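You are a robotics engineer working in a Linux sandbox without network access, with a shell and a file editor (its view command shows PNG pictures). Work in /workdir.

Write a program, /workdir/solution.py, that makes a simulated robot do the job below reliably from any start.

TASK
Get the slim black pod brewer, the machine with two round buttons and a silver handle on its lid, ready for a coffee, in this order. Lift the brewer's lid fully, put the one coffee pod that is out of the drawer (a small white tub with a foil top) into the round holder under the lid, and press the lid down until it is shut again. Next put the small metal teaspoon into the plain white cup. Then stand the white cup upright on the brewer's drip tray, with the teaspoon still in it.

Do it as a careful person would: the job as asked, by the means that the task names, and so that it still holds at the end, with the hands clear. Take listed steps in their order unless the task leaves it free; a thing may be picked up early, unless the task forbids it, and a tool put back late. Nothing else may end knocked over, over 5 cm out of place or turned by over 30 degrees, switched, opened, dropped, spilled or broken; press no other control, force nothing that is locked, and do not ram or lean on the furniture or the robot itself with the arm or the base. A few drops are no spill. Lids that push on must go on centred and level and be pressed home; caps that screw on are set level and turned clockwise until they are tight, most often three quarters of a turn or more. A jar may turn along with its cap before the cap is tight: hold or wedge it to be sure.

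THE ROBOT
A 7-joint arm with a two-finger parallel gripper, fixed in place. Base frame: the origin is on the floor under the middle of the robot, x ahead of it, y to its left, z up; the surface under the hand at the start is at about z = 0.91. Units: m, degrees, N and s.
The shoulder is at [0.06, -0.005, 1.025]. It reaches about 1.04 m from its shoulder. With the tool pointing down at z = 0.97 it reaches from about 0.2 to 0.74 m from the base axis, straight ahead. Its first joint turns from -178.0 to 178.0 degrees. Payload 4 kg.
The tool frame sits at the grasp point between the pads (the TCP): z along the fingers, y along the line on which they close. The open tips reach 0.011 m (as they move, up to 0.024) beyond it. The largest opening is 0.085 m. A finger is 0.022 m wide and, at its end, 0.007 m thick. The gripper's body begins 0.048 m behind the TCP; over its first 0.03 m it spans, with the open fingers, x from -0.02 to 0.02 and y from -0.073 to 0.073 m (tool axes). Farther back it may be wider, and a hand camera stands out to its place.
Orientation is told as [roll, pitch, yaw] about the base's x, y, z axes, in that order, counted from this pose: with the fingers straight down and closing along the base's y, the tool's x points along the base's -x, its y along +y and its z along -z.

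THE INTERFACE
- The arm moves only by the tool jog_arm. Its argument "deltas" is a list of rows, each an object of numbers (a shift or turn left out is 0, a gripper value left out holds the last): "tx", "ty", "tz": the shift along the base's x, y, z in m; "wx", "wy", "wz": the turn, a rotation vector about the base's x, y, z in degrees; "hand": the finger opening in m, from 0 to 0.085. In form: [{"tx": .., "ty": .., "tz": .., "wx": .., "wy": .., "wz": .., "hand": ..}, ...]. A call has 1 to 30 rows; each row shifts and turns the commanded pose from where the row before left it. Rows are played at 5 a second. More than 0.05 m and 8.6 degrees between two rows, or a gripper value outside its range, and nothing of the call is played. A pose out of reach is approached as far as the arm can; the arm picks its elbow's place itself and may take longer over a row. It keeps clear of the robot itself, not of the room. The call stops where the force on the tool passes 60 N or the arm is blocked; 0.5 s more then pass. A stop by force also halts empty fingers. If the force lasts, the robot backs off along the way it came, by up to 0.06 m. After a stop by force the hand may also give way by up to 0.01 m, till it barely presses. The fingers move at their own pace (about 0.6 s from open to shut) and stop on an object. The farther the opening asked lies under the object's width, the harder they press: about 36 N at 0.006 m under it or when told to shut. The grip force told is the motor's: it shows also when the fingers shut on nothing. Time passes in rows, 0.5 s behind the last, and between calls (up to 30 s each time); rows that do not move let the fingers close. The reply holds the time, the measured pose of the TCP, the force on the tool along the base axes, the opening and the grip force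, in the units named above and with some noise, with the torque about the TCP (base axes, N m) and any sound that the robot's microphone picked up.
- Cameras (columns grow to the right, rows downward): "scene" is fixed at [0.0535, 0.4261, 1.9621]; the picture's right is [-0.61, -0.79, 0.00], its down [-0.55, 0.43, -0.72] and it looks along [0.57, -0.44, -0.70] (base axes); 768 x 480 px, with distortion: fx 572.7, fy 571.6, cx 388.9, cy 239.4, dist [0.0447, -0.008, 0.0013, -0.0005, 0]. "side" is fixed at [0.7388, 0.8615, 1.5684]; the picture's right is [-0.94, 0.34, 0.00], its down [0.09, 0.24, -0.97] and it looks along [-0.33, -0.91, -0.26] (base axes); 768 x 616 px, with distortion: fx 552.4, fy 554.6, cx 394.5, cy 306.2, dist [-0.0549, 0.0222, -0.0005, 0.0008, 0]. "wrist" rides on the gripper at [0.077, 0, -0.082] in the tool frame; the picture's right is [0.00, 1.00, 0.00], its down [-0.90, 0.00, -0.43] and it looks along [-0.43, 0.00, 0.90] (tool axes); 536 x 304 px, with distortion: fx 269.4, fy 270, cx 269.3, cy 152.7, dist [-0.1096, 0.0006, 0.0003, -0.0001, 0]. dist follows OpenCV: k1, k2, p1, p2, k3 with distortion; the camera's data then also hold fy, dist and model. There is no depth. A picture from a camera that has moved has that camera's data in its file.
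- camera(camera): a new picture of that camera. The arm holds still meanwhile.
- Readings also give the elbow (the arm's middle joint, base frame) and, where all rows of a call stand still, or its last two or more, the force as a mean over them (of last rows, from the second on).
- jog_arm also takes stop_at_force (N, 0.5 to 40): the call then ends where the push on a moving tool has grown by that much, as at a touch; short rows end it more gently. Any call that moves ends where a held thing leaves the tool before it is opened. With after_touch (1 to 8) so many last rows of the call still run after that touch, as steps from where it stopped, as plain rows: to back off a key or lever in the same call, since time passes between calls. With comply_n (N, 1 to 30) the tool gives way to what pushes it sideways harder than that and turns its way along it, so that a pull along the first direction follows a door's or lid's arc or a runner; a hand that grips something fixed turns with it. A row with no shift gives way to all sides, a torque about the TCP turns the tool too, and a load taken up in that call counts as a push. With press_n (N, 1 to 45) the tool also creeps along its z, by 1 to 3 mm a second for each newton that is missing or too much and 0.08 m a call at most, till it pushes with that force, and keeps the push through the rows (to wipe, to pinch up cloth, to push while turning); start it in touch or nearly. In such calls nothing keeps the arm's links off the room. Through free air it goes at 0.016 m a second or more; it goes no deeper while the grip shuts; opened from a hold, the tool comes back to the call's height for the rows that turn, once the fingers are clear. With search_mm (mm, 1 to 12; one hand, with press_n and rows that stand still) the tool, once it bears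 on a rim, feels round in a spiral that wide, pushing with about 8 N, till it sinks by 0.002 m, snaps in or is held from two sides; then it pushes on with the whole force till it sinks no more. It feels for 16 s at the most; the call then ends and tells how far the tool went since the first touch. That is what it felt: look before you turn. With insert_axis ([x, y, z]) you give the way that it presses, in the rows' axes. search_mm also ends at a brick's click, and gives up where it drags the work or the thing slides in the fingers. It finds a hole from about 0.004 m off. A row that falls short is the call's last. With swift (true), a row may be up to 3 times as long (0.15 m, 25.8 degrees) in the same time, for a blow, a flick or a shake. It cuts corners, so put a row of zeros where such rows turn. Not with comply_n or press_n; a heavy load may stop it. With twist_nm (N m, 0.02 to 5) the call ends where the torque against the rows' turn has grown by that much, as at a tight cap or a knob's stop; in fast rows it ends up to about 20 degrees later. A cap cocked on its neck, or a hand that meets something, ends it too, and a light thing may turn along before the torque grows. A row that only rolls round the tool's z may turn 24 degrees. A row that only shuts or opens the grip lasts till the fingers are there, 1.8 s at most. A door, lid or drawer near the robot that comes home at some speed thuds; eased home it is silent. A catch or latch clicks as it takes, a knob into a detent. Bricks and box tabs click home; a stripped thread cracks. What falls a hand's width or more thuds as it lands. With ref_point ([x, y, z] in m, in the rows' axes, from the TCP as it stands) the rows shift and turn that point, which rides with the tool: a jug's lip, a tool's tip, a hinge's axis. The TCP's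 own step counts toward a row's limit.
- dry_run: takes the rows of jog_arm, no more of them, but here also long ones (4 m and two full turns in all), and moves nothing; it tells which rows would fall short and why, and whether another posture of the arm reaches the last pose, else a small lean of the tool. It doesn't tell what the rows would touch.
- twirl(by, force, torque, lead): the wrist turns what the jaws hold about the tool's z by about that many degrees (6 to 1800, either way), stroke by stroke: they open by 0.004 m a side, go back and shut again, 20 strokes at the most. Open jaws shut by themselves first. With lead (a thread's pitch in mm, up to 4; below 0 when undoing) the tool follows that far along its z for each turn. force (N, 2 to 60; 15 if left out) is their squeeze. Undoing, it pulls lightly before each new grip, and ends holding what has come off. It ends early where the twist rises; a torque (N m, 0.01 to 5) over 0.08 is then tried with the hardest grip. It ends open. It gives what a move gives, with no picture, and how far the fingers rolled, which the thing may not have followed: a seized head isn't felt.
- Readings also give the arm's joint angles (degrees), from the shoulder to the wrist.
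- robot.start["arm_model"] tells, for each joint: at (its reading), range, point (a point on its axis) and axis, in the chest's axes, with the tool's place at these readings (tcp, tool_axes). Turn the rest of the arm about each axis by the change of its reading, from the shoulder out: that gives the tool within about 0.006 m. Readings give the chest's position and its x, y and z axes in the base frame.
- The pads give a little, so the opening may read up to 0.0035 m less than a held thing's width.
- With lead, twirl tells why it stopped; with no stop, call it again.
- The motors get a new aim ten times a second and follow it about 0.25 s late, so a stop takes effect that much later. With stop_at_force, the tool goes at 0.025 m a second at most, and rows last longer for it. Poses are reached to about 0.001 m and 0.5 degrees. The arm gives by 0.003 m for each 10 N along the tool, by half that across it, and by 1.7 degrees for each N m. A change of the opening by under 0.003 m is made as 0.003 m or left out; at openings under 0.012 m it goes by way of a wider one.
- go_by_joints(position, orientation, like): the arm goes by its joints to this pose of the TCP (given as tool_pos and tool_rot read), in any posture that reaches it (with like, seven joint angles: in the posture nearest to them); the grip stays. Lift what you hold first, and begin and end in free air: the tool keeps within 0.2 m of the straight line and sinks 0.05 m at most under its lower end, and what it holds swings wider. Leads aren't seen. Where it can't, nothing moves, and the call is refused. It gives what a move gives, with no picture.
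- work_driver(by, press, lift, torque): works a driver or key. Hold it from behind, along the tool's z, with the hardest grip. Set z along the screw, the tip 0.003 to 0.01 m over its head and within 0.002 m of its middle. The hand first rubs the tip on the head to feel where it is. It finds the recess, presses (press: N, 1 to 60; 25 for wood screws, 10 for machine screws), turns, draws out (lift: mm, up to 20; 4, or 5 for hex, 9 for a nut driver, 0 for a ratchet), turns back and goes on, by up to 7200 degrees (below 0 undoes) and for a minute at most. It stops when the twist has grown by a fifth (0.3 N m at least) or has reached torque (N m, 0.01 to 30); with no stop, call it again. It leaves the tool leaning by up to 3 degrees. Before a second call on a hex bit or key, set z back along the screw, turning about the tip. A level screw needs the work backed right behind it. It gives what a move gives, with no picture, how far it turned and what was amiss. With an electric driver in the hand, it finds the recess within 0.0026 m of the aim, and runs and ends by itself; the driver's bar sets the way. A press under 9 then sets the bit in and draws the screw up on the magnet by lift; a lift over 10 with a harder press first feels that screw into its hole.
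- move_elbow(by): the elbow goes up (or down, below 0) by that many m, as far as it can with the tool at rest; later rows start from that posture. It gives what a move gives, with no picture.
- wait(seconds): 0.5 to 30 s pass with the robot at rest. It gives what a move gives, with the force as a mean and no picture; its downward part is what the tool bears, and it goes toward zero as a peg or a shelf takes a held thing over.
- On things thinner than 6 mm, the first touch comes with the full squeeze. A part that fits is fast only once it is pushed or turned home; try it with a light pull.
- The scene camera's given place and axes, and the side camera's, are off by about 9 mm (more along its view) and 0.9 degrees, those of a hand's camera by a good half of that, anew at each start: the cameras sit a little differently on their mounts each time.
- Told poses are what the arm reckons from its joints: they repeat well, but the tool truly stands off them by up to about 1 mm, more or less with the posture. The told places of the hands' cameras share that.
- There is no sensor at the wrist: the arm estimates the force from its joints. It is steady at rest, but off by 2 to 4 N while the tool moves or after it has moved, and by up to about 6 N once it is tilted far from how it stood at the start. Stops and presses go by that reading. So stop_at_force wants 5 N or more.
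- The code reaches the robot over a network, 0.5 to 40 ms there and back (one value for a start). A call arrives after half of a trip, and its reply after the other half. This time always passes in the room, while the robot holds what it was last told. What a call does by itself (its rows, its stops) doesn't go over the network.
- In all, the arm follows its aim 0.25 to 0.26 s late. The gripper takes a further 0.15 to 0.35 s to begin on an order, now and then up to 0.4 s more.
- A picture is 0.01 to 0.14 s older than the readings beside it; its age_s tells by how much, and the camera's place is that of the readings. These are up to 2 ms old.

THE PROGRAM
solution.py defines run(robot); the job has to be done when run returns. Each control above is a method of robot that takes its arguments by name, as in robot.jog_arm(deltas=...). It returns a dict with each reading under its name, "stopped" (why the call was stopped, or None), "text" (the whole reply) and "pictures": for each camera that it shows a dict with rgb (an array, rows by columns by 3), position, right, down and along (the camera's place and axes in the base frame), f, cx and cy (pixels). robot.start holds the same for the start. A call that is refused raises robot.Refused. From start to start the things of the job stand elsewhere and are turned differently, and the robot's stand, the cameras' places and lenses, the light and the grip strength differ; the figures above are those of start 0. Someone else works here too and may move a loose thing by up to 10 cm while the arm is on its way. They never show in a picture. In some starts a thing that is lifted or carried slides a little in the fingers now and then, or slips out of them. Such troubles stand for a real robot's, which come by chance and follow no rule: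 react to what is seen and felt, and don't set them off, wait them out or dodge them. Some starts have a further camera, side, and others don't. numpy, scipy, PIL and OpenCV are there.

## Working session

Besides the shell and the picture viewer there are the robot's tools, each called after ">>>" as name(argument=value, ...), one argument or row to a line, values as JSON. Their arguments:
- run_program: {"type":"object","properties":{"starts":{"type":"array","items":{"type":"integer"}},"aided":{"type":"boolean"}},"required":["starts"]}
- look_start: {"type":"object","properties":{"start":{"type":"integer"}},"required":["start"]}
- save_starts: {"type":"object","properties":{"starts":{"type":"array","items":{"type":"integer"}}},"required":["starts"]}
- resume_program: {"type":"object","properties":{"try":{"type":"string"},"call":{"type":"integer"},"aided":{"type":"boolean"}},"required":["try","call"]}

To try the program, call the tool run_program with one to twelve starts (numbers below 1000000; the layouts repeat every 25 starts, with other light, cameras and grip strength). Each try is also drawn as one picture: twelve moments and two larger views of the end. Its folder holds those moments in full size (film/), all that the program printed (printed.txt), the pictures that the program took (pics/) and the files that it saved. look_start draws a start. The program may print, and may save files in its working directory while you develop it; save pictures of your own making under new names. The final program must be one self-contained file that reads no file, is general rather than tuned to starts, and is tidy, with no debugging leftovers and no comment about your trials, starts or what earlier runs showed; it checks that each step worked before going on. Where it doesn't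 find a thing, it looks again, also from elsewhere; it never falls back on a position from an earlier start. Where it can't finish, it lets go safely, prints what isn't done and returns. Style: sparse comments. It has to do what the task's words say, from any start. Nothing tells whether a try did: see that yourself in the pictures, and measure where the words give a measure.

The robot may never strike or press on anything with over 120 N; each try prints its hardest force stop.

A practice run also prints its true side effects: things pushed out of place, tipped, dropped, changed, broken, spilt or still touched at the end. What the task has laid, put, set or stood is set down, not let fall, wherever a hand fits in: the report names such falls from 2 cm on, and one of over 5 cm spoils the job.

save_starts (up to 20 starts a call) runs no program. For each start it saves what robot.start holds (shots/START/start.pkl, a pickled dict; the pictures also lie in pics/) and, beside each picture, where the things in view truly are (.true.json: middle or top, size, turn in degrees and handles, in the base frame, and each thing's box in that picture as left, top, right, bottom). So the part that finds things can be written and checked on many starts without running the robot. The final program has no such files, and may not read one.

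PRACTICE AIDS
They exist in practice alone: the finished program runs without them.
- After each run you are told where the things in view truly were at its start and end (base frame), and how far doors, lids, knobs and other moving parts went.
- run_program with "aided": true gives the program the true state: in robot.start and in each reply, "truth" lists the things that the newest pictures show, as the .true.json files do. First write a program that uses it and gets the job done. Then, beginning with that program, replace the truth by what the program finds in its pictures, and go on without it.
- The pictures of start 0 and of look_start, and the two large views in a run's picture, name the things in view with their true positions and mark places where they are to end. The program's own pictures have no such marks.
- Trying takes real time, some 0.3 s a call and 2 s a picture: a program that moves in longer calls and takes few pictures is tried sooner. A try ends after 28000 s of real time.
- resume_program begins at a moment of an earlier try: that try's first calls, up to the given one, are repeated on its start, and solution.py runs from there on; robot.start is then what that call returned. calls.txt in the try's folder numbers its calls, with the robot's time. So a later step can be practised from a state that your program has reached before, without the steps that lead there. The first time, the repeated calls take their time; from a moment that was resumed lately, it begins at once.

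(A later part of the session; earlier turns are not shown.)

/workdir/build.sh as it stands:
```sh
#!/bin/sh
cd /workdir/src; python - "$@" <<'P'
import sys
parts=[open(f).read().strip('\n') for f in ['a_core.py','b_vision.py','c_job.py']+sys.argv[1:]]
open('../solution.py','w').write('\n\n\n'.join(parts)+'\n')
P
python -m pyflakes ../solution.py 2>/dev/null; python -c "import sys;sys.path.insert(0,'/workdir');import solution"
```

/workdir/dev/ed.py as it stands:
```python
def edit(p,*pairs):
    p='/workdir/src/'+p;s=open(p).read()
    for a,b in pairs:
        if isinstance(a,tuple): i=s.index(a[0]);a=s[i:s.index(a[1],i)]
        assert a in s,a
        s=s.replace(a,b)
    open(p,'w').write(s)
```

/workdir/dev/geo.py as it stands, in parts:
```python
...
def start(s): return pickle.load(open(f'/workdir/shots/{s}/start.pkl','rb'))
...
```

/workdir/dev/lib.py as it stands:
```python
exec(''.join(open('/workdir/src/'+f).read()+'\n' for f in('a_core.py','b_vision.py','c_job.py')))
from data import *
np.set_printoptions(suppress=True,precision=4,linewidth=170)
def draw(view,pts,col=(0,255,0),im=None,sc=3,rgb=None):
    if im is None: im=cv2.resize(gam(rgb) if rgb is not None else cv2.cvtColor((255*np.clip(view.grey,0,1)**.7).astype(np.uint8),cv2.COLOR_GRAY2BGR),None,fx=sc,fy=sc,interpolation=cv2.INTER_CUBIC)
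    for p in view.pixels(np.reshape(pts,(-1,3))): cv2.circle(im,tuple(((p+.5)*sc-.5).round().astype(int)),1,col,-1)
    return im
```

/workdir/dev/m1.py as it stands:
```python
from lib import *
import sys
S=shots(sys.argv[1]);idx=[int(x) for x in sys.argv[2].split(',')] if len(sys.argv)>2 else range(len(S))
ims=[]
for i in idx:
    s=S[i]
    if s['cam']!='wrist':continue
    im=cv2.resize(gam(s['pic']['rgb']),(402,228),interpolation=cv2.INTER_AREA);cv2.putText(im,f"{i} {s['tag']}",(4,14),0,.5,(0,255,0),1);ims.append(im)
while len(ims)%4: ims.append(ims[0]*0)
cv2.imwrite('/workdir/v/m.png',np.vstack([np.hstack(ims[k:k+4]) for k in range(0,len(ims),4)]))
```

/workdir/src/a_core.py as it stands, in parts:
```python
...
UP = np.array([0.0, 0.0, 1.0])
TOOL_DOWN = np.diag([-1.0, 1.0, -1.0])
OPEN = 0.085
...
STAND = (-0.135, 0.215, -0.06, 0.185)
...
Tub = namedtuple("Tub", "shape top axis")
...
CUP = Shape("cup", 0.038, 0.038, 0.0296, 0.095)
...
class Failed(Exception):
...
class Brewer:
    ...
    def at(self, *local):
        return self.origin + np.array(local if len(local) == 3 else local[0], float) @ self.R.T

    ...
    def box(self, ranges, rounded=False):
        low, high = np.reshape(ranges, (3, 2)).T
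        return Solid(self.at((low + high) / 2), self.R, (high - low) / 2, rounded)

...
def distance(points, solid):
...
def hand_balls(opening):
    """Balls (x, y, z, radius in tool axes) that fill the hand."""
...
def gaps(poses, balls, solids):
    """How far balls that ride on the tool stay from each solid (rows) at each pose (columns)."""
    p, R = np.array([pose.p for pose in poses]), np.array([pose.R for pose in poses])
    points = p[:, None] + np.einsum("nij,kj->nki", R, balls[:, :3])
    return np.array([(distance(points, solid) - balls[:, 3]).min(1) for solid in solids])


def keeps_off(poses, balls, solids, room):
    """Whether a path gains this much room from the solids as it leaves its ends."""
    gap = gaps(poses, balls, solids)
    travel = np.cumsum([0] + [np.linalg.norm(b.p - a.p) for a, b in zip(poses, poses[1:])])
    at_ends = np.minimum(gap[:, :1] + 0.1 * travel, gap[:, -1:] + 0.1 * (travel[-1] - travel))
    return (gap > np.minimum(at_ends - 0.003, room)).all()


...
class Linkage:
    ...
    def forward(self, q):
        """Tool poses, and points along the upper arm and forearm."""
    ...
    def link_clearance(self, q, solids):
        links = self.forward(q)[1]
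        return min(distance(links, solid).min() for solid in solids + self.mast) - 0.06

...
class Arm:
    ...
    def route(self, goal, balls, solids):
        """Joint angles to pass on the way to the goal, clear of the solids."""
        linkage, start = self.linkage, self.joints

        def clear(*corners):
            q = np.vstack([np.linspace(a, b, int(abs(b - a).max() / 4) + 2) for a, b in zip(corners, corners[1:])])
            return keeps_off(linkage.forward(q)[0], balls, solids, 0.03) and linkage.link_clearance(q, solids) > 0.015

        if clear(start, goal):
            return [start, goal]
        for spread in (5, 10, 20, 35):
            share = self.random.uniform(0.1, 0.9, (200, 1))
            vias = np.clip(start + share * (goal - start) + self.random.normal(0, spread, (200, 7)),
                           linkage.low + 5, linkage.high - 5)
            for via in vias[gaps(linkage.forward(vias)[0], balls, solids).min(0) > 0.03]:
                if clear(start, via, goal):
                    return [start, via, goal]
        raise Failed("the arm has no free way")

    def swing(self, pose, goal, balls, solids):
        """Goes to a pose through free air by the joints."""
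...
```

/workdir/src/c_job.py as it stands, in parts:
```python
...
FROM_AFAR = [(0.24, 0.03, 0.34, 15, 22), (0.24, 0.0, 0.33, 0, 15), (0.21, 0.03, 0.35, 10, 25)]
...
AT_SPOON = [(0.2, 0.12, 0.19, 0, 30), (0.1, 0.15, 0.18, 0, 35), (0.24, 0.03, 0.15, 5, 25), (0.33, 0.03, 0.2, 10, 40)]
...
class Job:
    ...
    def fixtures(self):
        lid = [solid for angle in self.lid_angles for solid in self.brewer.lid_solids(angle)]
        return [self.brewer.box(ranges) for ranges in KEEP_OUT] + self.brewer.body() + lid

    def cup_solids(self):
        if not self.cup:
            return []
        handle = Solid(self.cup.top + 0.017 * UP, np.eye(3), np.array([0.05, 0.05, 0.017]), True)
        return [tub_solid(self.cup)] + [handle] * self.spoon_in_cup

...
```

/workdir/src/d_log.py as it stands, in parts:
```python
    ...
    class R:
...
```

```bash
cd /workdir/dev && cat geo.py data.py | head -50; cat > r1.py <<'E'
from lib import *
from geo import start,truth
import types
def job_at(k,q,cup=True,w=OPEN):
    st=dict(start(k));rb=types.SimpleNamespace(start=st,Refused=RuntimeError)
    j=Job(rb);o={0:(0.6788,0.1344,135),1:(0.6081,0.0636,135),2:(0.535,0.425,180)}[k%3]
    j.brewer=Brewer([o[0],o[1],1.005],o[2])
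    if cup:j.cup=Tub(CUP,j.brewer.at(0.145,0.135,0.095),UP)
    setq(j,q,w);return j
def setq(j,q,w=None):
    p=j.arm.linkage.forward(np.array([q],float))[0][0];s=dict(j.arm.state)
    s.update({'joint angles':list(q),'tool_pos':p.p,'tool_rot':Rotation.from_matrix(p.R@TOOL_DOWN).as_euler('xyz',degrees=True)})
    if w is not None:s['grip_width']=w
    j.arm.state=s
if __name__=='__main__':
  for k,q,cup,pl in((2,[54,2,-34,106,63,80,-105],True,AT_SPOON),(1,[2,-6,12,81,1,105,-170],False,FROM_AFAR)):
    j=job_at(k,q,cup);S=j.fixtures()+(j.cup_solids() or [j.brewer.box((*STAND,0,0.125))]);L=j.arm.linkage;b=hand_balls(OPEN)
    print('links',L.link_clearance(np.array([q]),S),gaps([j.arm.pose],b,S).T.round(3))
    print([round(distance(L.forward(np.array([q]))[1],s).min()-.06,3) for s in S+L.mast])
E
python r1.py
```

```text
import json,pickle,glob,numpy as np,cv2
FR={0:(0.6788,0.1344,135),1:(0.6081,0.0636,135),2:(0.535,0.425,180)}
def truth(s):
    th={}
    for f in glob.glob(f'/workdir/shots/{s}/pics/*.true.json'):
        for t in json.load(open(f))['things']: th[t['name']]=t
    return th
def frame(s):
    b=truth(s)['pod brewer']; yaw=np.radians(b['yaw']-90)
    R=np.array([[np.cos(yaw),-np.sin(yaw),0],[np.sin(yaw),np.cos(yaw),0],[0,0,1]])
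    return R,np.array([*b['centre'][:2],0])
def start(s): return pickle.load(open(f'/workdir/shots/{s}/start.pkl','rb'))
class Cam:
    def __init__(s,p,fr=None):
        s.R=np.array([p['right'],p['down'],p['along']],float); s.t=np.array(p['position'],float)
        if fr is not None:
            s.R=s.R@fr[0]; s.t=fr[0].T@(s.t-fr[1])
        s.K=np.array([[p['f'],0,p['cx']],[0,p.get('fy',p['f']),p['cy']],[0,0,1.]]); s.d=np.array(p.get('dist',[0]*5),float); s.rgb=p.get('rgb')
    def proj(s,P):
        P=np.asarray(P,float).reshape(-1,3); X=(P-s.t)@s.R.T
        return cv2.projectPoints(X,np.zeros(3),np.zeros(3),s.K,s.d)[0].reshape(-1,2)
    def ray(s,px):
        n=cv2.undistortPoints(np.asarray(px,float).reshape(-1,1,2),s.K,s.d).reshape(-1,2)
        d=np.c_[n,np.ones(len(n))]@s.R
        return d/np.linalg.norm(d,axis=1)[:,None]
    def onz(s,px,z):
        d=s.ray(px); return s.t+d*((z-s.t[2])/d[:,2])[:,None]
def tri(obs):
    A=np.zeros((3,3));b=np.zeros(3)
    for c,px in obs:
        d=c.ray(px)[0];M=np.eye(3)-np.outer(d,d);A+=M;b+=M@c.t
    P=np.linalg.solve(A,b)
    return P,[float(np.round(np.linalg.norm(c.proj(P)[0]-px),1)) for c,px in obs]
def cam(s,n): return Cam(start(s)['pictures'][n],frame(s))
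def loadcam(png,fr=None):
    p=json.load(open(png[:-4]+'.json')); p['rgb']=cv2.imread(png)[:,:,::-1].copy(); return Cam(p,fr)
import json,glob,numpy as np,cv2,os
def shots(run):
    d=glob.glob(f'/workdir/runs/{run}')[0]
    S=json.load(open(d+'/shots.json'));F=[f for f in sorted(glob.glob(d+'/pics/*.png')) if not os.path.basename(f).startswith('000')]
    assert len(S)==len(F),(len(S),len(F))
    for s,f in zip(S,F):
        s['file']=f;s['pic']=json.load(open(f[:-4]+'.json'));s['pic']['rgb']=cv2.imread(f)[:,:,::-1].copy()
    return S
RUNS=[os.path.basename(d) for d in sorted(glob.glob('/workdir/runs/010*'),key=lambda x:int(x.split('start')[1]))]
def gam(rgb,g=.7): return (255*(rgb[:,:,::-1]/255.)**g).astype(np.uint8)
links 0.01307614769341646 [[0.179 0.264 0.22  0.286 0.327 0.327 0.303 0.32  0.314 0.167 0.206 0.172 0.174 0.157 0.216 0.076 0.082 0.118 0.089 0.154 0.075 0.085]]
[np.float64(0.312), np.float64(0.246), np.float64(0.35), np.float64(0.402), np.float64(0.337), np.float64(0.548), np.float64(0.38), np.float64(0.437), np.float64(0.49), np.float64(0.363), np.float64(0.283), np.float64(0.405), np.float64(0.421), np.float64(0.39), np.float64(0.443), np.float64(0.307), np.float64(0.329), np.float64(0.366), np.float64(0.295), np.float64(0.373), np.float64(0.272), np.float64(0.312), np.float64(0.074), np.float64(0.013)]
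links 0.004767457880765838 [[0.211 0.29  0.278 0.262 0.157 0.215 0.071 0.137 0.202 0.318 0.404 0.267 0.224 0.199 0.241 0.193 0.208 0.246 0.182 0.202 0.207 0.1  ]]
[np.float64(0.255), np.float64(0.259), np.float64(0.314), np.float64(0.292), np.float64(0.213), np.float64(0.213), np.float64(0.058), np.float64(0.124), np.float64(0.19), np.float64(0.392), np.float64(0.515), np.float64(0.393), np.float64(0.353), np.float64(0.307), np.float64(0.322), np.float64(0.301), np.float64(0.345), np.float64(0.375), np.float64(0.275), np.float64(0.293), np.float64(0.309), np.float64(0.229), np.float64(0.091), np.float64(0.005)]
```

```bash
cd /workdir/dev && python - <<'E'
from ed import edit
edit('a_core.py',(("        linkage, start = self.linkage, self.joints\n","        raise Failed(\"the arm has no free way\")"),
'''        linkage, start = self.linkage, self.joints
        room = min(0.015, linkage.link_clearance(start[None], solids) - 0.005)

        def clear(*corners):
            q = np.vstack([np.linspace(a, b, int(abs(b - a).max() / 4) + 2) for a, b in zip(corners, corners[1:])])
            return keeps_off(linkage.forward(q)[0], balls, solids, 0.03) and linkage.link_clearance(q, solids) > room

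        if clear(start, goal):
            return [start, goal]
        for spread in (3, 6, 10, 16, 25, 40):
            share = self.random.uniform(0.1, 0.9, (200, 1))
            asides = self.random.normal(0, spread, (200, 7))
            vias = np.clip(start + share * (goal - start) + asides, linkage.low + 5, linkage.high - 5)
            free = gaps(linkage.forward(vias)[0], balls, solids).min(0) > 0.03
            for k in np.argsort(np.linalg.norm(asides, axis=1)):
                if free[k] and clear(start, vias[k], goal):
                    return [start, vias[k], goal]
'''))
E
cd .. && ./build.sh d_log.py
```

```text
(no output)
```

>>> run_program(
  starts=[1,3,2],
  aided=true,
)

```text
start 1: the program ran to its end; ended at 383 s after 199 calls; force stops 0; side effects: none; picture: runs/013_start1/film.png
truly, at the start (base frame, m): brewer lid middle [0.571, 0.1, 1.272], turned to 0.0 degrees (shut 0.0, open 80.0); dark roast pod middle [0.544, 0.127, 1.043], turned 135.0 degrees; teaspoon middle [0.502, -0.021, 1.007], turned 135.0 degrees; coffee cup middle [0.41, 0.071, 1.053], turned 135.0 degrees; brewer's drip tray top [0.56, 0.112, 1.022], turned 135.0 degrees; pod brewer middle [0.608, 0.064, 1.131], turned -135.0 degrees; dishwasher tablet middle [0.397, -0.225, 0.922], turned 135.0 degrees; pod stand middle [0.536, 0.048, 0.962], turned -135.0 degrees; dishwasher tablet middle [0.44, -0.267, 0.922], turned 135.0 degrees; tablet tray middle [0.403, -0.262, 0.922], turned 135.0 degrees; brewer tank middle [0.663, 0.008, 1.25], turned -135.0 degrees; dishwasher tablet middle [0.366, -0.256, 0.922], turned 135.0 degrees; dishwasher tablet middle [0.409, -0.298, 0.922], turned 135.0 degrees; large cup button middle [0.543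, 0.098, 1.286], slid to -0.0 (shut 0.0, open 0.002); pod drawer middle [0.493, 0.09, 0.939], slid to 0.0 (shut 0.0, open 0.25); coffee pod box middle [0.727, -0.122, 1.332], turned -135.0 degrees
truly, at the end (base frame, m): brewer lid middle [0.571, 0.1, 1.272], turned to -0.0 degrees (shut 0.0, open 80.0); dark roast pod middle [0.562, 0.108, 1.229], turned 142.0 degrees; brewer top [0.562, 0.109, 1.207], turned -135.0 degrees; teaspoon middle [0.419, 0.089, 1.072], turned 164.0 degrees; coffee cup middle [0.41, 0.071, 1.053], turned 135.0 degrees; brewer's drip tray top [0.56, 0.111, 1.022], turned 135.0 degrees; large cup button middle [0.543, 0.097, 1.286], slid to -0.0 (shut 0.0, open 0.002); small cup button middle [0.574, 0.128, 1.286], slid to -0.0 (shut 0.0, open 0.002); pod drawer middle [0.493, 0.09, 0.939], slid to 0.0 (shut 0.0, open 0.25); white cloth middle [0.431, 0.353, 0.921], its own corners [[0.406, 0.457, 0.921], [0.406, 0.456, 0.923], [0.516, 0.292, 0.923], [0.518, 0.293, 0.921]], 58% lying open; pod stand middle [0.536, 0.048, 0.962], turned -135.0 degrees; pod brewer middle [0.608, 0.063, 1.131], turned -135.0 degrees; ice button middle [0.702, 0.267, 1.18], slid to -0.0 (shut 0.0, open 0.002); sealed water jug middle [0.613, 0.419, 1.047], turned -135.0 degrees; brewer tank middle [0.664, 0.008, 1.25], turned -135.0 degrees; ice maker middle [0.778, 0.191, 1.072], turned -135.0 degrees
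truly, parts that move: brewer lid turns from 0 (shut) to 80 (open) degrees: 0 at the start, 0 to 80 on the way, -0 at the end; large cup button slides from 0 (shut) to 2 (open) mm: -0 at the start, -0 to -0 on the way, -0 at the end; pod drawer slides from 0 (shut) to 250 (open) mm: 0 at the start, 0 to 0 on the way, 0 at the end; small cup button slides from 0 (shut) to 2 (open) mm: -0 at the start, -0 to -0 on the way, -0 at the end; ice button slides from 0 (shut) to 2 (open) mm: -0 at the start, -0 to -0 on the way, -0 at the end; ice maker lid turns from 0 (shut) to 85 (open) degrees: -0 at the start, -0 to -0 on the way, -0 at the end
load pod: stopped in row 11: the held thing left the tool; the commanded pose is now the measured one
load pod: the arm fell short
put spoon: the teaspoon is not in sight
put spoon: the teaspoon is not in sight
put spoon: the teaspoon is not in sight
put spoon: the teaspoon is not in sight
put spoon: the teaspoon is not in sight
Not done: put the teaspoon into the cup, stand the cup on the drip tray

start 3: the program ran to its end; ended at 315 s after 173 calls; force stops 0; side effects: none; picture: runs/013_start3/film.png
truly, at the start (base frame, m): brewer lid middle [0.642, 0.171, 1.272], turned to 0.0 degrees (shut 0.0, open 80.0); dark roast pod middle [0.615, 0.198, 1.043], turned 135.0 degrees; teaspoon middle [0.573, 0.049, 1.007], turned 135.0 degrees; coffee cup middle [0.481, 0.141, 1.053], turned 135.0 degrees; brewer's drip tray top [0.631, 0.182, 1.022], turned 135.0 degrees; dishwasher tablet middle [0.468, -0.154, 0.922], turned 135.0 degrees; dishwasher tablet middle [0.511, -0.197, 0.922], turned 135.0 degrees; dishwasher tablet middle [0.437, -0.185, 0.922], turned 135.0 degrees; tablet tray middle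 [0.474, -0.191, 0.922], turned 135.0 degrees; dishwasher tablet middle [0.479, -0.228, 0.922], turned 135.0 degrees; pod stand middle [0.606, 0.118, 0.962], turned -135.0 degrees; pod brewer middle [0.679, 0.134, 1.131], turned -135.0 degrees; blue tumbler middle [0.339, -0.339, 0.992], turned 135.0 degrees; brewer tank middle [0.734, 0.079, 1.25], turned -135.0 degrees; pod drawer middle [0.564, 0.161, 0.939], slid to 0.0 (shut 0.0, open 0.25); large cup button middle [0.614, 0.168, 1.286], slid to -0.0 (shut 0.0, open 0.002)
truly, at the end (base frame, m): brewer lid middle [0.642, 0.171, 1.272], turned to -0.0 degrees (shut 0.0, open 80.0); dark roast pod middle [0.632, 0.18, 1.229], turned 137.0 degrees; brewer top [0.633, 0.18, 1.207], turned -135.0 degrees; teaspoon middle [0.483, 0.158, 1.071], turned 169.0 degrees; coffee cup middle [0.481, 0.141, 1.053], turned 135.0 degrees; brewer's drip tray top [0.631, 0.182, 1.022], turned 135.0 degrees; large cup button middle [0.614, 0.168, 1.286], slid to -0.0 (shut 0.0, open 0.002); small cup button middle [0.645, 0.199, 1.286], slid to -0.0 (shut 0.0, open 0.002); pod drawer middle [0.564, 0.161, 0.939], slid to 0.0 (shut 0.0, open 0.25); pod stand middle [0.606, 0.118, 0.962], turned -135.0 degrees; pod brewer middle [0.679, 0.134, 1.131], turned -135.0 degrees; ice button middle [0.773, 0.337, 1.18], slid to -0.0 (shut 0.0, open 0.002); sealed water jug middle [0.684, 0.49, 1.047], turned -135.0 degrees; brewer tank middle [0.734, 0.079, 1.25], turned -135.0 degrees; ice maker middle [0.849, 0.262, 1.072], turned -135.0 degrees; ice maker lid middle [0.846, 0.264, 1.241], turned to -0.0 degrees (shut 0.0, open 85.0)
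truly, parts that move: brewer lid turns from 0 (shut) to 80 (open) degrees: 0 at the start, 0 to 80 on the way, -0 at the end; pod drawer slides from 0 (shut) to 250 (open) mm: 0 at the start, 0 to 0 on the way, 0 at the end; large cup button slides from 0 (shut) to 2 (open) mm: -0 at the start, -0 to -0 on the way, -0 at the end; small cup button slides from 0 (shut) to 2 (open) mm: -0 at the start, -0 to -0 on the way, -0 at the end; ice button slides from 0 (shut) to 2 (open) mm: -0 at the start, -0 to -0 on the way, -0 at the end; ice maker lid turns from 0 (shut) to 85 (open) degrees: -0 at the start, -0 to -0 on the way, -0 at the end
load pod: stopped in row 17: the held thing left the tool; the commanded pose is now the measured one
put spoon: it has moved
put spoon: the teaspoon is not in sight
put spoon: the teaspoon is not in sight
put spoon: the teaspoon is not in sight
put spoon: the teaspoon is not in sight
Not done: put the teaspoon into the cup, stand the cup on the drip tray

start 2: the program ran to its end; ended at 317 s after 161 calls; force stops 0; side effects: dark roast pod was let fall 3 cm into its place; picture: runs/013_start2/film.png
truly, at the start (base frame, m): brewer lid middle [0.483, 0.425, 1.272], turned to 0.0 degrees (shut 0.0, open 80.0); dark roast pod middle [0.445, 0.425, 1.043], turned -180.0 degrees; teaspoon middle [0.52, 0.29, 1.007], turned -180.0 degrees; coffee cup middle [0.39, 0.29, 1.053], turned 180.0 degrees; brewer's drip tray top [0.467, 0.425, 1.022], turned 180.0 degrees; dishwasher tablet middle [0.59, 0.072, 0.922], turned -180.0 degrees; dishwasher tablet middle [0.59, 0.028, 0.922], turned -180.0 degrees; tablet tray middle [0.62, 0.05, 0.922], turned -180.0 degrees; dishwasher tablet middle [0.65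, 0.072, 0.922], turned -180.0 degrees; dishwasher tablet middle [0.65, 0.028, 0.922], turned -180.0 degrees; blue tumbler middle [0.629, -0.15, 0.992], turned 180.0 degrees; pod stand middle [0.495, 0.363, 0.962], turned -90.0 degrees; pod drawer middle [0.435, 0.362, 0.939], slid to 0.0 (shut 0.0, open 0.25); pod brewer middle [0.535, 0.425, 1.131], turned -90.0 degrees; large cup button middle [0.465, 0.403, 1.286], slid to -0.0 (shut 0.0, open 0.002); brewer tank middle [0.613, 0.425, 1.25], turned -90.0 degrees
truly, at the end (base frame, m): brewer lid middle [0.483, 0.425, 1.272], turned to -0.0 degrees (shut 0.0, open 80.0); dark roast pod middle [0.469, 0.425, 1.229], turned 175.0 degrees; brewer top [0.47, 0.425, 1.207], turned -90.0 degrees; teaspoon middle [0.393, 0.309, 1.072], turned 179.0 degrees; coffee cup middle [0.39, 0.289, 1.053], turned -180.0 degrees; brewer's drip tray top [0.467, 0.425, 1.022], turned -180.0 degrees; large cup button middle [0.465, 0.403, 1.286], slid to -0.0 (shut 0.0, open 0.002); small cup button middle [0.465, 0.447, 1.286], slid to -0.0 (shut 0.0, open 0.002); pod drawer middle [0.435, 0.362, 0.939], slid to 0.0 (shut 0.0, open 0.25); white cloth middle [0.205, 0.504, 0.921], its own corners [[0.114, 0.56, 0.921], [0.115, 0.559, 0.923], [0.308, 0.522, 0.923], [0.309, 0.523, 0.921]], 58% lying open; pod stand middle [0.495, 0.363, 0.962], turned -90.0 degrees; pod brewer middle [0.535, 0.425, 1.131], turned -90.0 degrees; ice button middle [0.458, 0.635, 1.18], slid to -0.0 (shut 0.0, open 0.002); sealed water jug middle [0.287, 0.68, 1.047], turned -90.0 degrees; brewer tank middle [0.613, 0.425, 1.25], turned -90.0 degrees; ice maker middle [0.565, 0.635, 1.072], turned -90.0 degrees
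truly, parts that move: brewer lid turns from 0 (shut) to 80 (open) degrees: 0 at the start, 0 to 80 on the way, -0 at the end; pod drawer slides from 0 (shut) to 250 (open) mm: 0 at the start, 0 to 0 on the way, 0 at the end; large cup button slides from 0 (shut) to 2 (open) mm: -0 at the start, -0 to -0 on the way, -0 at the end; small cup button slides from 0 (shut) to 2 (open) mm: -0 at the start, -0 to -0 on the way, -0 at the end; ice button slides from 0 (shut) to 2 (open) mm: -0 at the start, -0 to -0 on the way, -0 at the end; ice maker lid turns from 0 (shut) to 85 (open) degrees: -0 at the start, -0 to -0 on the way, -0 at the end
put spoon: the teaspoon is not in sight
put spoon: the teaspoon is not in sight
put spoon: the teaspoon is not in sight
put spoon: the teaspoon is not in sight
put spoon: the teaspoon is not in sight
Not done: put the teaspoon into the cup, stand the cup on the drip tray
```

```bash
cd /workdir && awk '/^load_pod/{f=1} f' runs/013_start1/log.txt | cut -c1-170 | grep -v 'go_ ' | head -150
```

```text
load_pod cpu 2
    pic 7 wrist
    reach jog 30.6 [0.245 0.081 0.18 ] w 0.0851 F [-2. -0.  0.] q [  53.   18.  -30.  105.   66.  112. -132.]  
    follow jog 35.4 [0.235 0.021 0.128] w 0.0851 F [-2.  1.  1.] q [  88.   31.   26.   99.   58.   91. -127.]  
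    pic 8 wrist
  = spot_tub 0.76 cup([0.146 0.134 0.048] [0. 0. 1.])
  = spot_tub 0.90 pod([ 0.091 -0.001  0.039] [0. 0. 1.])
    take jog 37.3 [0.235 0.021 0.127] w 0.0704 F [-2.  1.  1.] q [  88.   31.   26.  100.   58.   90. -127.]  
  = choose plan(0.10 az 5 pitch 11)
    follow jog 40.7 [0.162 0.005 0.08 ] w 0.0704 F [-1.  1.  1.] q [  62.   31.    0.  109.   74.   89. -141.]  
    pic 9 wrist
  = spot_tub 0.90 pod([ 0.091 -0.001  0.038] [0. 0. 1.])
    follow jog 42.5 [0.099 0.    0.066] w 0.0704 F [-2.  0.  0.] q [  55.   32.    3.  112.   81.   82. -143.]  
    pic 10 wrist
  = spot_tub 0.76 pod([ 0.091 -0.     0.038] [0. 0. 1.])
    take jog 44.1 [ 0.099 -0.     0.067] w 0.0416 F [-2.  0.  0.] q [  55.   32.    3.  112.   81.   82. -143.]  
        * dark roast pod [ 0.09  -0.001  0.038] 0 0
    follow jog 46.5 [0.178 0.    0.166] w 0.0346 F [-3.  0.  2.] q [  63.   23.   -0.  101.   73.   94. -126.] stopped in row 11: the held thing left the tool; the comman
        * dark roast pod [0.169 0.002 0.022] 5 0
  !! load_pod Failed('stopped in row 11: the held thing left the tool; the commanded pose is now the measured one')
    let_go jog 47.4 [0.178 0.    0.166] w 0.0506 F [-3.  0.  1.] q [  63.   23.   -0.  101.   73.   94. -126.]  
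    let_go jog 48.8 [0.257 0.008 0.182] w 0.0506 F [-2.  0. -0.] q [  71.   25.   -3.   95.   69.  105. -125.]  
pod_is_in cpu 4
lid_is_up cpu 4
    follow jog 50.5 [ 0.189 -0.     0.363] w 0.0506 F [-2.  1. -1.] q [ 65.  16.   0.  74.  79. 104. -94.]  
    looks_from jog 51.6 [ 0.189 -0.     0.363] w 0.0851 F [-1.  1. -1.] q [ 66.  16.   0.  75.  79. 104. -94.]  
    pic 11 wrist
  = track_brewer 0.67 brewer([ 0.  -0.8  2.8] 0.4 lid 78.8)
  = seated_fit -0.05
  = lid_is_up True
  = pod_is_in False
load_pod cpu 4
    pic 12 wrist
    pic 13 wrist
  = spot_tub 0.76 cup([0.146 0.134 0.048] [0. 0. 1.])
  = spot_tub 0.87 pod([0.171 0.003 0.024] [0. 0. 1.])
    take jog 59.5 [0.235 0.021 0.128] w 0.0704 F [-1. -1.  1.] q [  70.   29.    0.   99.   65.  101. -133.]  
  = choose plan(0.02 az 5 pitch 11)
    follow jog 61.2 [0.242 0.01  0.064] w 0.0704 F [-0.  0.  0.] q [  72.   35.   -1.  105.   67.   95. -144.]  
    pic 14 wrist
  = spot_tub 0.92 pod([0.171 0.002 0.023] [0. 0. 1.])
    follow jog 63.0 [0.179 0.003 0.052] w 0.0704 F [-0.  1.  1.] q [  65.   35.    2.  109.   72.   88. -145.]  
    pic 15 wrist
  = spot_tub 0.80 pod([0.17  0.002 0.022] [0. 0. 1.])
    take jog 64.6 [0.179 0.003 0.052] w 0.0406 F [-0.  1.  1.] q [  65.   35.    2.  110.   72.   88. -145.]  
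        * dark roast pod [0.17  0.003 0.022] 5 0
    follow jog 69.9 [ 0.078 -0.001  0.297] w 0.0413 F [-7.  8. 19.] q [  55.   14.    6.   90.   79.   85. -104.]  
        * dark roast pod [ 0.065 -0.001  0.268] 6 15
  !! load_pod Failed('the arm fell short')
    let_go jog 74.8 [0.173 0.005 0.067] w 0.0406 F [-1.  0.  1.] q [  65.   32.    2.  109.   72.   88. -142.]  
        * dark roast pod [0.163 0.005 0.036] 6 5
    feel jog 77.2 [0.175 0.005 0.055] w 0.0406 F [-1. -0.  1.] q [  65.   34.    2.  110.   72.   88. -144.] stopped in row 9: the force on the tool changed by as much a 
        * dark roast pod [0.165 0.004 0.024] 5 5
        * brewer lid 79.9
    let_go jog 78.1 [0.175 0.005 0.055] w 0.0496 F [-1. -1.  1.] q [  65.   34.    2.  110.   72.   88. -144.]  
        * dark roast pod [0.164 0.004 0.022] 4 0
    let_go jog 79.4 [0.254 0.012 0.071] w 0.0496 F [-1.  1.  1.] q [  73.   34.   -1.  104.   65.   96. -142.]  
pod_is_in cpu 6
lid_is_up cpu 6
    follow jog 82.5 [0.19  0.001 0.363] w 0.0496 F [-1.  0.  0.] q [ 67.  16.   3.  76.  79. 104. -94.]  
    looks_from jog 84.6 [0.189 0.001 0.363] w 0.0851 F [-1. -0.  0.] q [ 67.  16.   3.  76.  79. 104. -94.]  
    pic 16 wrist
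  = track_brewer 0.67 brewer([-0.4 -0.8  2.9] 0.5 lid 78.9)
  = seated_fit -0.07
  = lid_is_up True
  = pod_is_in False
load_pod cpu 6
    pic 17 wrist
    pic 18 wrist
  = spot_tub 0.76 cup([0.146 0.134 0.048] [0. 0. 1.])
  = spot_tub 0.88 pod([0.166 0.004 0.024] [0. 0. 1.])
    take jog 92.5 [0.234 0.021 0.128] w 0.0704 F [-2. -0.  0.] q [  71.   29.    1.   99.   65.  101. -133.]  
  = choose plan(0.02 az 6 pitch 11)
    follow jog 94.3 [0.238 0.011 0.064] w 0.0704 F [-3. -0.  0.] q [  72.   35.   -0.  106.   67.   94. -144.]  
    pic 19 wrist
  = spot_tub 0.92 pod([0.166 0.005 0.023] [0. 0. 1.])
    follow jog 96.1 [0.173 0.005 0.052] w 0.0704 F [-1.  1.  1.] q [  65.   34.    2.  110.   72.   87. -145.]  
    pic 20 wrist
  = spot_tub 0.83 pod([0.165 0.004 0.022] [0. 0. 1.])
    take jog 97.8 [0.173 0.005 0.052] w 0.0406 F [-1.  1.  1.] q [  65.   34.    2.  110.   72.   87. -145.]  
        * dark roast pod [0.165 0.005 0.022] 4 0
    follow jog 103.1 [0.073 0.001 0.288] w 0.0406 F [-0.  0.  1.] q [  55.   13.    7.   92.   78.   84. -104.]  
        * dark roast pod [0.064 0.    0.258] 5 0
    feel jog 106.3 [0.072 0.001 0.267] w 0.0406 F [-0.  0.  1.] q [  55.   15.    7.   94.   79.   84. -108.] stopped in row 13: the force on the tool changed by as much 
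        * dark roast pod [0.063 0.001 0.237] 4 0
    load_pod jog 107.4 [0.072 0.001 0.267] w 0.0496 F [-1.  0.  0.] q [  55.   15.    7.   94.   79.   84. -108.]  
        * dark roast pod [0.064 0.001 0.224] 7 0
    follow jog 108.2 [0.072 0.001 0.292] w 0.0496 F [-0.  0.  0.] q [  55.   14.    7.   91.   78.   85. -104.]  
    let_go jog 109.5 [0.151 0.008 0.307] w 0.0496 F [-1.  0. -0.] q [  63.   14.    3.   87.   77.   97. -103.]  
pod_is_in cpu 9
lid_is_up cpu 9
    follow jog 110.4 [0.189 0.001 0.363] w 0.0496 F [-1.  0.  0.] q [ 66.  16.   2.  75.  79. 104. -94.]  
    looks_from jog 111.7 [0.189 0.001 0.362] w 0.0851 F [-0. -0.  0.] q [ 66.  16.   2.  76.  79. 104. -94.]  
    pic 21 wrist
  = track_brewer 0.66 brewer([-0.3 -0.7  3.1] 0.6 lid 78.6)
  = seated_fit 0.72
  = lid_is_up True
  = pod_is_in True
shut_lid cpu 9
    shut_lid jog 113.3 [0.189 0.001 0.362] w 0.0000 F [-0.  0.  0.] q [ 66.  16.   2.  76.  79. 104. -94.]  
    follow jog 130.0 [0.13  0.019 0.386] w 0.0000 F [ 0. -1. -1.] q [ 41. -22.  31. 109. -66.  24.  78.]  
        * brewer lid 28.7
    reach jog 131.1 [ 0.147 -0.01   0.408] w 0.0000 F [ 0.  0. -1.] q [ 38. -19.  24. 105. -62.  22.  71.]  
    follow jog 142.7 [0.127 0.007 0.393] w 0.0000 F [-1.  1.  0.] q [ 53.   2.  -2.  77.  68.  84. -76.]  
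    follow jog 144.8 [0.157 0.007 0.303] w 0.0000 F [-2.  1.  2.] q [ 55.   3.  -5.  93.  71.  83. -94.]  
        * brewer lid 7.7
    feel jog 148.2 [0.155 0.007 0.283] w 0.0000 F [-0. -0.  2.] q [ 54.   3.  -5.  96.  71.  81. -97.] stopped in row 14: the force on the tool changed by as much  thud
        * brewer lid -0.0
    follow jog 149.4 [0.183 0.018 0.323] w 0.0000 F [-1.  1. -1.] q [ 57.   2.  -8.  90.  70.  89. -92.]  
lid_is_shut cpu 11
    reach jog 150.4 [ 0.183 -0.012  0.35 ] w 0.0000 F [-1. -0.  0.] q [ 57.   7.  -7.  80.  71.  90. -86.]  
    follow jog 152.8 [0.179 0.    0.313] w 0.0000 F [-1.  1.  1.] q [ 61.  14.   0.  72.  65. 100. -91.]  
    looks_from jog 154.3 [0.18  0.001 0.313] w 0.0851 F [-1.  1.  1.] q [ 61.  14.   0.  72.  65. 100. -91.]  
    pic 22 wrist
  = track_brewer 0.66 brewer([-2.8 -1.4  0.3] 0.3 lid -1.8)
  = lid_is_shut True
put_spoon cpu 11
    pic 23 wrist
  = spot_tub 0.57 cup([0.146 0.134 0.048] [0. 0. 1.])
  = spot_tub 0.14 cup([0.068 0.163 0.034] [0.1  0.99 0.09])
    follow jog 161.9 [0.097 0.149 0.181] w 0.0851 F [-2.  1.  1.] q [ -19.   -3.  -60.  107.   54.   78. -100.]  
    pic 24 wrist
  = spot_spoon 0.99 spoon([0.015 0.135 0.002] 4)
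    take jog 166.0 [0.097 0.149 0.18 ] w 0.0336 F [-1.  1.  1.] q [ -18.   -4.  -60.  107.   54.   78. -100.]  
  = choose plan(-0.03 az 94 pitch 71)
    follow jog 171.9 [0.017 0.121 0.096] w 0.0336 F [-0.  1. -0.] q [ -43.   15.  -40.   86.   -6.   72. -125.]  
    pic 25 wrist
  = spot_spoon 0.94 spoon([0.019 0.136 0.002] 0)
  = choose plan(-0.03 az 90 pitch 71)
    follow jog 173.3 [0.019 0.122 0.095] w 0.0336 F [ 1.  1. -1.] q [ -43.   14.  -40.   87.   -6.   70. -128.]  
    pic 26 wrist
  = spot_spoon 0.94 spoon([0.019 0.135 0.002] 0)
    follow jog 175.1 [0.019 0.098 0.037] w 0.0336 F [-1.  0. -0.] q [ -38.   18.  -38.   94.   -4.   59. -131.]  
    pic 27 wrist
  = spot_spoon 0.80 spoon([0.019 0.133 0.002] 0)
    feel jog 177.7 [0.019 0.098 0.026] w 0.0336 F [-1. -0.  1.] q [ -38.   18.  -38.   95.   -4.   58. -130.] stopped in row 9: the force on the tool changed by as much a
    follow jog 178.4 [0.02  0.098 0.026] w 0.0336 F [-1.  0.  0.] q [ -38.   18.  -38.   95.   -4.   58. -130.]  
    take jog 179.6 [0.019 0.098 0.027] w 0.0099 F [-0.  0.  0.] q [ -38.   18.  -38.   95.   -4.   58. -130.]  
        * teaspoon [0.018 0.135 0.002] 3 0
    follow jog 182.3 [0.097 0.118 0.156] w 0.0099 F [ 1.  0. -0.] q [ -39.    3.  -37.   86.  -12.   79. -131.]  
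        * teaspoon [0.095 0.156 0.132] 2 0
    pic 28 wrist
  = spot_tub 0.68 cup([0.146 0.133 0.048] [0. 0. 1.])
    follow jog 186.9 [0.154 0.122 0.116] w 0.0099 F [ 1. -1. -1.] q [-56.  27. -28. 116. -60.  89. -41.]  
        * teaspoon [0.156 0.118 0.072] 37 63
        * coffee cup [0.146 0.134 0.048] 0 1
    put_spoon jog 188.0 [0.155 0.122 0.116] w 0.0250 F [ 1. -1. -1.] q [-56.  27. -28. 116. -60.  89. -41.]  
        * teaspoon [0.152 0.115 0.067] 29 68
        * coffee cup [0.146 0.134 0.048] 0 0
    follow jog 189.0 [0.131 0.154 0.142] w 0.0250 F [ 1.  1. -2.] q [-61.  26. -28. 110. -57.  95. -45.]  
```

```bash
cd /workdir && for s in 1 3 2; do echo == $s; grep -n 'handle_fit\|spoon_is_in\|\* teaspoon\|spot_spoon\|!!' runs/013_start$s/log.txt | cut -c1-120| head -34; done; grep -n -B12 -A12 'load_pod jog' runs/013_start2/log.txt | cut -c1-150; cd dev; python m1.py 013_start1 23,24,25,26,27,28,29,30
```

```text
== 1
2:        * teaspoon [0.015 0.135 0.002] 0 0
62:  !! load_pod Failed('stopped in row 11: the held thing left the tool; the commanded pose is now the measured one')
93:  !! load_pod Failed('the arm fell short')
180:  = spot_spoon 0.99 spoon([0.015 0.135 0.002] 4)
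187:  = spot_spoon 0.94 spoon([0.019 0.136 0.002] 0)
191:  = spot_spoon 0.94 spoon([0.019 0.135 0.002] 0)
194:  = spot_spoon 0.80 spoon([0.019 0.133 0.002] 0)
198:        * teaspoon [0.018 0.135 0.002] 3 0
200:        * teaspoon [0.095 0.156 0.132] 2 0
204:        * teaspoon [0.156 0.118 0.072] 37 63
207:        * teaspoon [0.152 0.115 0.067] 29 68
210:spoon_is_in cpu 18
212:  !! stand_at Failed('the arm has no free way')
213:  !! stand_at Failed('the arm has no free way')
226:  = handle_fit 0.37
227:  = spoon_is_in False
235:  = spot_spoon 0.28 spoon([0.124 0.033 0.002] -174)
238:  = spot_spoon 0.44 spoon([ 0.211 -0.026  0.002] -180)
239:  = spot_spoon 0.22 spoon([ 0.103 -0.035  0.019] -198)
242:  = spot_spoon 0.44 spoon([ 0.211 -0.033  0.002] -184)
243:  = spot_spoon 0.19 spoon([ 0.126 -0.044  0.019] -204)
244:  = spot_spoon 0.62 spoon([ 0.237  0.077 -0.083] 0)
245:  !! put_spoon Failed('the teaspoon is not in sight')
246:spoon_is_in cpu 44
253:  = handle_fit 0.61
254:  = spoon_is_in False
263:  = spot_spoon 0.22 spoon([0.104 0.062 0.002] -243)
268:  = spot_spoon 0.40 spoon([ 0.211 -0.026  0.002] -180)
269:  = spot_spoon 0.26 spoon([ 0.127 -0.019  0.019] -150)
272:  = spot_spoon 0.45 spoon([ 0.211 -0.033  0.002] -184)
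273:  = spot_spoon 0.20 spoon([ 0.127 -0.019  0.019] -152)
274:  = spot_spoon 0.64 spoon([ 0.237  0.08  -0.083] 0)
275:  !! put_spoon Failed('the teaspoon is not in sight')
276:spoon_is_in cpu 63
== 3
2:        * teaspoon [0.015 0.135 0.002] 0 0
55:  !! load_pod Failed('stopped in row 17: the held thing left the tool; the commanded pose is now the measured one')
133:  = spot_spoon 0.99 spoon([0.014 0.134 0.001] 2)
138:  = spot_spoon 0.94 spoon([0.017 0.131 0.001] 1)
142:  = spot_spoon 0.86 spoon([0.017 0.13  0.001] 1)
145:  = spot_spoon 0.64 spoon([0.018 0.11  0.001] -180)
146:  !! put_spoon Failed('it has moved')
149:spoon_is_in cpu 12
159:  = handle_fit 0.47
160:  = spoon_is_in False
168:  = spot_spoon 0.97 spoon([0.013 0.136 0.001] 2)
173:  = spot_spoon 0.97 spoon([0.018 0.134 0.001] 0)
177:  = spot_spoon 0.91 spoon([0.017 0.131 0.001] 1)
181:  = spot_spoon 0.86 spoon([0.017 0.131 0.001] 1)
184:  = spot_spoon 0.65 spoon([0.018 0.136 0.001] 0)
188:        * teaspoon [0.016 0.135 0.003] 1 0
190:        * teaspoon [0.095 0.161 0.131] 1 0
194:        * teaspoon [0.156 0.122 0.066] 35 63
197:        * teaspoon [0.156 0.122 0.066] 34 64
200:spoon_is_in cpu 21
202:  !! stand_at Failed('the arm has no free way')
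203:  !! stand_at Failed('the arm has no free way')
221:  = handle_fit 0.47
222:  = spoon_is_in False
230:  = spot_spoon 0.23 spoon([ 0.111 -0.05   0.001] -2)
233:  = spot_spoon 0.51 spoon([ 0.204 -0.06   0.001] -81)
234:  = spot_spoon 0.30 spoon([ 0.127 -0.06   0.018] -91)
237:  = spot_spoon 0.44 spoon([ 0.211 -0.029  0.001] -184)
238:  = spot_spoon 0.21 spoon([ 0.126 -0.043  0.018] -206)
239:  = spot_spoon 0.70 spoon([ 0.237  0.081 -0.084] 0)
240:  !! put_spoon Failed('the teaspoon is not in sight')
241:spoon_is_in cpu 48
247:  = handle_fit 0.53
248:  = spoon_is_in False
== 2
2:        * teaspoon [0.015 0.135 0.002] 0 0
10:  !! stand_at Failed('it is out of reach')
11:  !! stand_at Failed('it is out of reach')
32:        * teaspoon [0.015 0.135 0.002] 0 0
113:  = spot_spoon 0.98 spoon([0.012 0.137 0.003] 4)
120:  = spot_spoon 0.99 spoon([0.018 0.136 0.003] 0)
126:  = spot_spoon 0.98 spoon([0.018 0.134 0.003] 0)
129:  = spot_spoon 0.76 spoon([0.017 0.131 0.003] 2)
133:        * teaspoon [0.017 0.135 0.003] 2 0
135:        * teaspoon [0.094 0.157 0.132] 2 0
139:        * teaspoon [0.144 0.116 0.073] 0 63
141:        * teaspoon [0.142 0.116 0.067] -1 67
144:spoon_is_in cpu 14
147:  !! stand_at Refused('it found no way there; nothing moved')
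148:  !! stand_at Refused('it found no way there; nothing moved')
149:  !! stand_at Refused('it found no way there; nothing moved')
164:  = handle_fit 0.57
165:  = spoon_is_in False
173:  = spot_spoon 0.23 spoon([0.163 0.177 0.003] -180)
176:  = spot_spoon 0.46 spoon([ 0.202 -0.058  0.003] -73)
177:  = spot_spoon 0.25 spoon([ 0.123 -0.043  0.019] -205)
180:  = spot_spoon 0.44 spoon([ 0.211 -0.032  0.003] -183)
181:  = spot_spoon 0.21 spoon([ 0.124 -0.044  0.019] -205)
182:  = spot_spoon 0.67 spoon([ 0.236  0.078 -0.082] 0)
183:  !! put_spoon Failed('the teaspoon is not in sight')
184:spoon_is_in cpu 44
190:  = handle_fit 0.58
191:  = spoon_is_in False
199:  = spot_spoon 0.20 spoon([0.109 0.043 0.003] 45)
202:  = spot_spoon 0.46 spoon([ 0.211 -0.023  0.003] -180)
203:  = spot_spoon 0.26 spoon([ 0.121 -0.022  0.019] -158)
206:  = spot_spoon 0.48 spoon([ 0.211 -0.031  0.003] -183)
207:  = spot_spoon 0.20 spoon([ 0.126 -0.045  0.019] -204)
208:  = spot_spoon 0.52 spoon([ 0.236  0.069 -0.082] 0)
52-  = choose plan(0.10 az 5 pitch 11)
53-    follow jog 43.8 [0.16  0.005 0.079] w 0.0704 F [1. 2. 3.] q [  67.   33.  -30.  113.   95.   92. -141.]  
54-    pic 9 wrist
55-  = spot_tub 0.91 pod([ 0.09 -0.    0.04] [0. 0. 1.])
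56-    follow jog 45.6 [0.097 0.001 0.067] w 0.0704 F [0. 0. 2.] q [  60.   35.  -26.  112.  102.   86. -142.]  
57-    pic 10 wrist
58-  = spot_tub 0.71 pod([ 0.09  -0.     0.039] [0. 0. 1.])
59-    take jog 47.2 [0.097 0.001 0.067] w 0.0416 F [0. 0. 2.] q [  60.   34.  -26.  112.  102.   86. -142.]  
60-    follow jog 53.1 [0.073 0.002 0.289] w 0.0416 F [4. 1. 6.] q [  54.   16.  -29.   90.   90.   76. -102.]  
61-        * dark roast pod [0.066 0.001 0.26 ] 0 1
62-    feel jog 55.0 [0.073 0.002 0.278] w 0.0416 F [1. 2. 4.] q [  54.   17.  -29.   91.   90.   76. -104.] stopped in row 7: the force on the tool c
63-        * dark roast pod [0.066 0.001 0.249] 0 1
64:    load_pod jog 56.1 [0.073 0.002 0.278] w 0.0500 F [1. 2. 4.] q [  54.   17.  -29.   91.   90.   76. -104.]  
65-        * dark roast pod [ 0.066 -0.     0.224] -5 0
66-    follow jog 57.0 [0.073 0.002 0.304] w 0.0500 F [2. 1. 2.] q [ 54.  16. -29.  87.  89.  76. -99.]  
67-    let_go jog 58.5 [0.151 0.009 0.319] w 0.0500 F [2. 2. 2.] q [ 62.  13. -32.  88.  86.  87. -99.]  
68-pod_is_in cpu 4
69-lid_is_up cpu 4
70-    follow jog 59.4 [0.19  0.001 0.363] w 0.0500 F [2. 2. 3.] q [ 67.  14. -33.  80.  87.  95. -93.]  
71-    looks_from jog 60.5 [0.19  0.001 0.363] w 0.0851 F [0. 2. 3.] q [ 67.  14. -33.  80.  87.  95. -93.]  
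72-    pic 11 wrist
73-  = track_brewer 0.67 brewer([-0.2  0.4  3.9] 0.3 lid 78.6)
74-  = seated_fit 0.73
75-  = lid_is_up True
76-  = pod_is_in True
```

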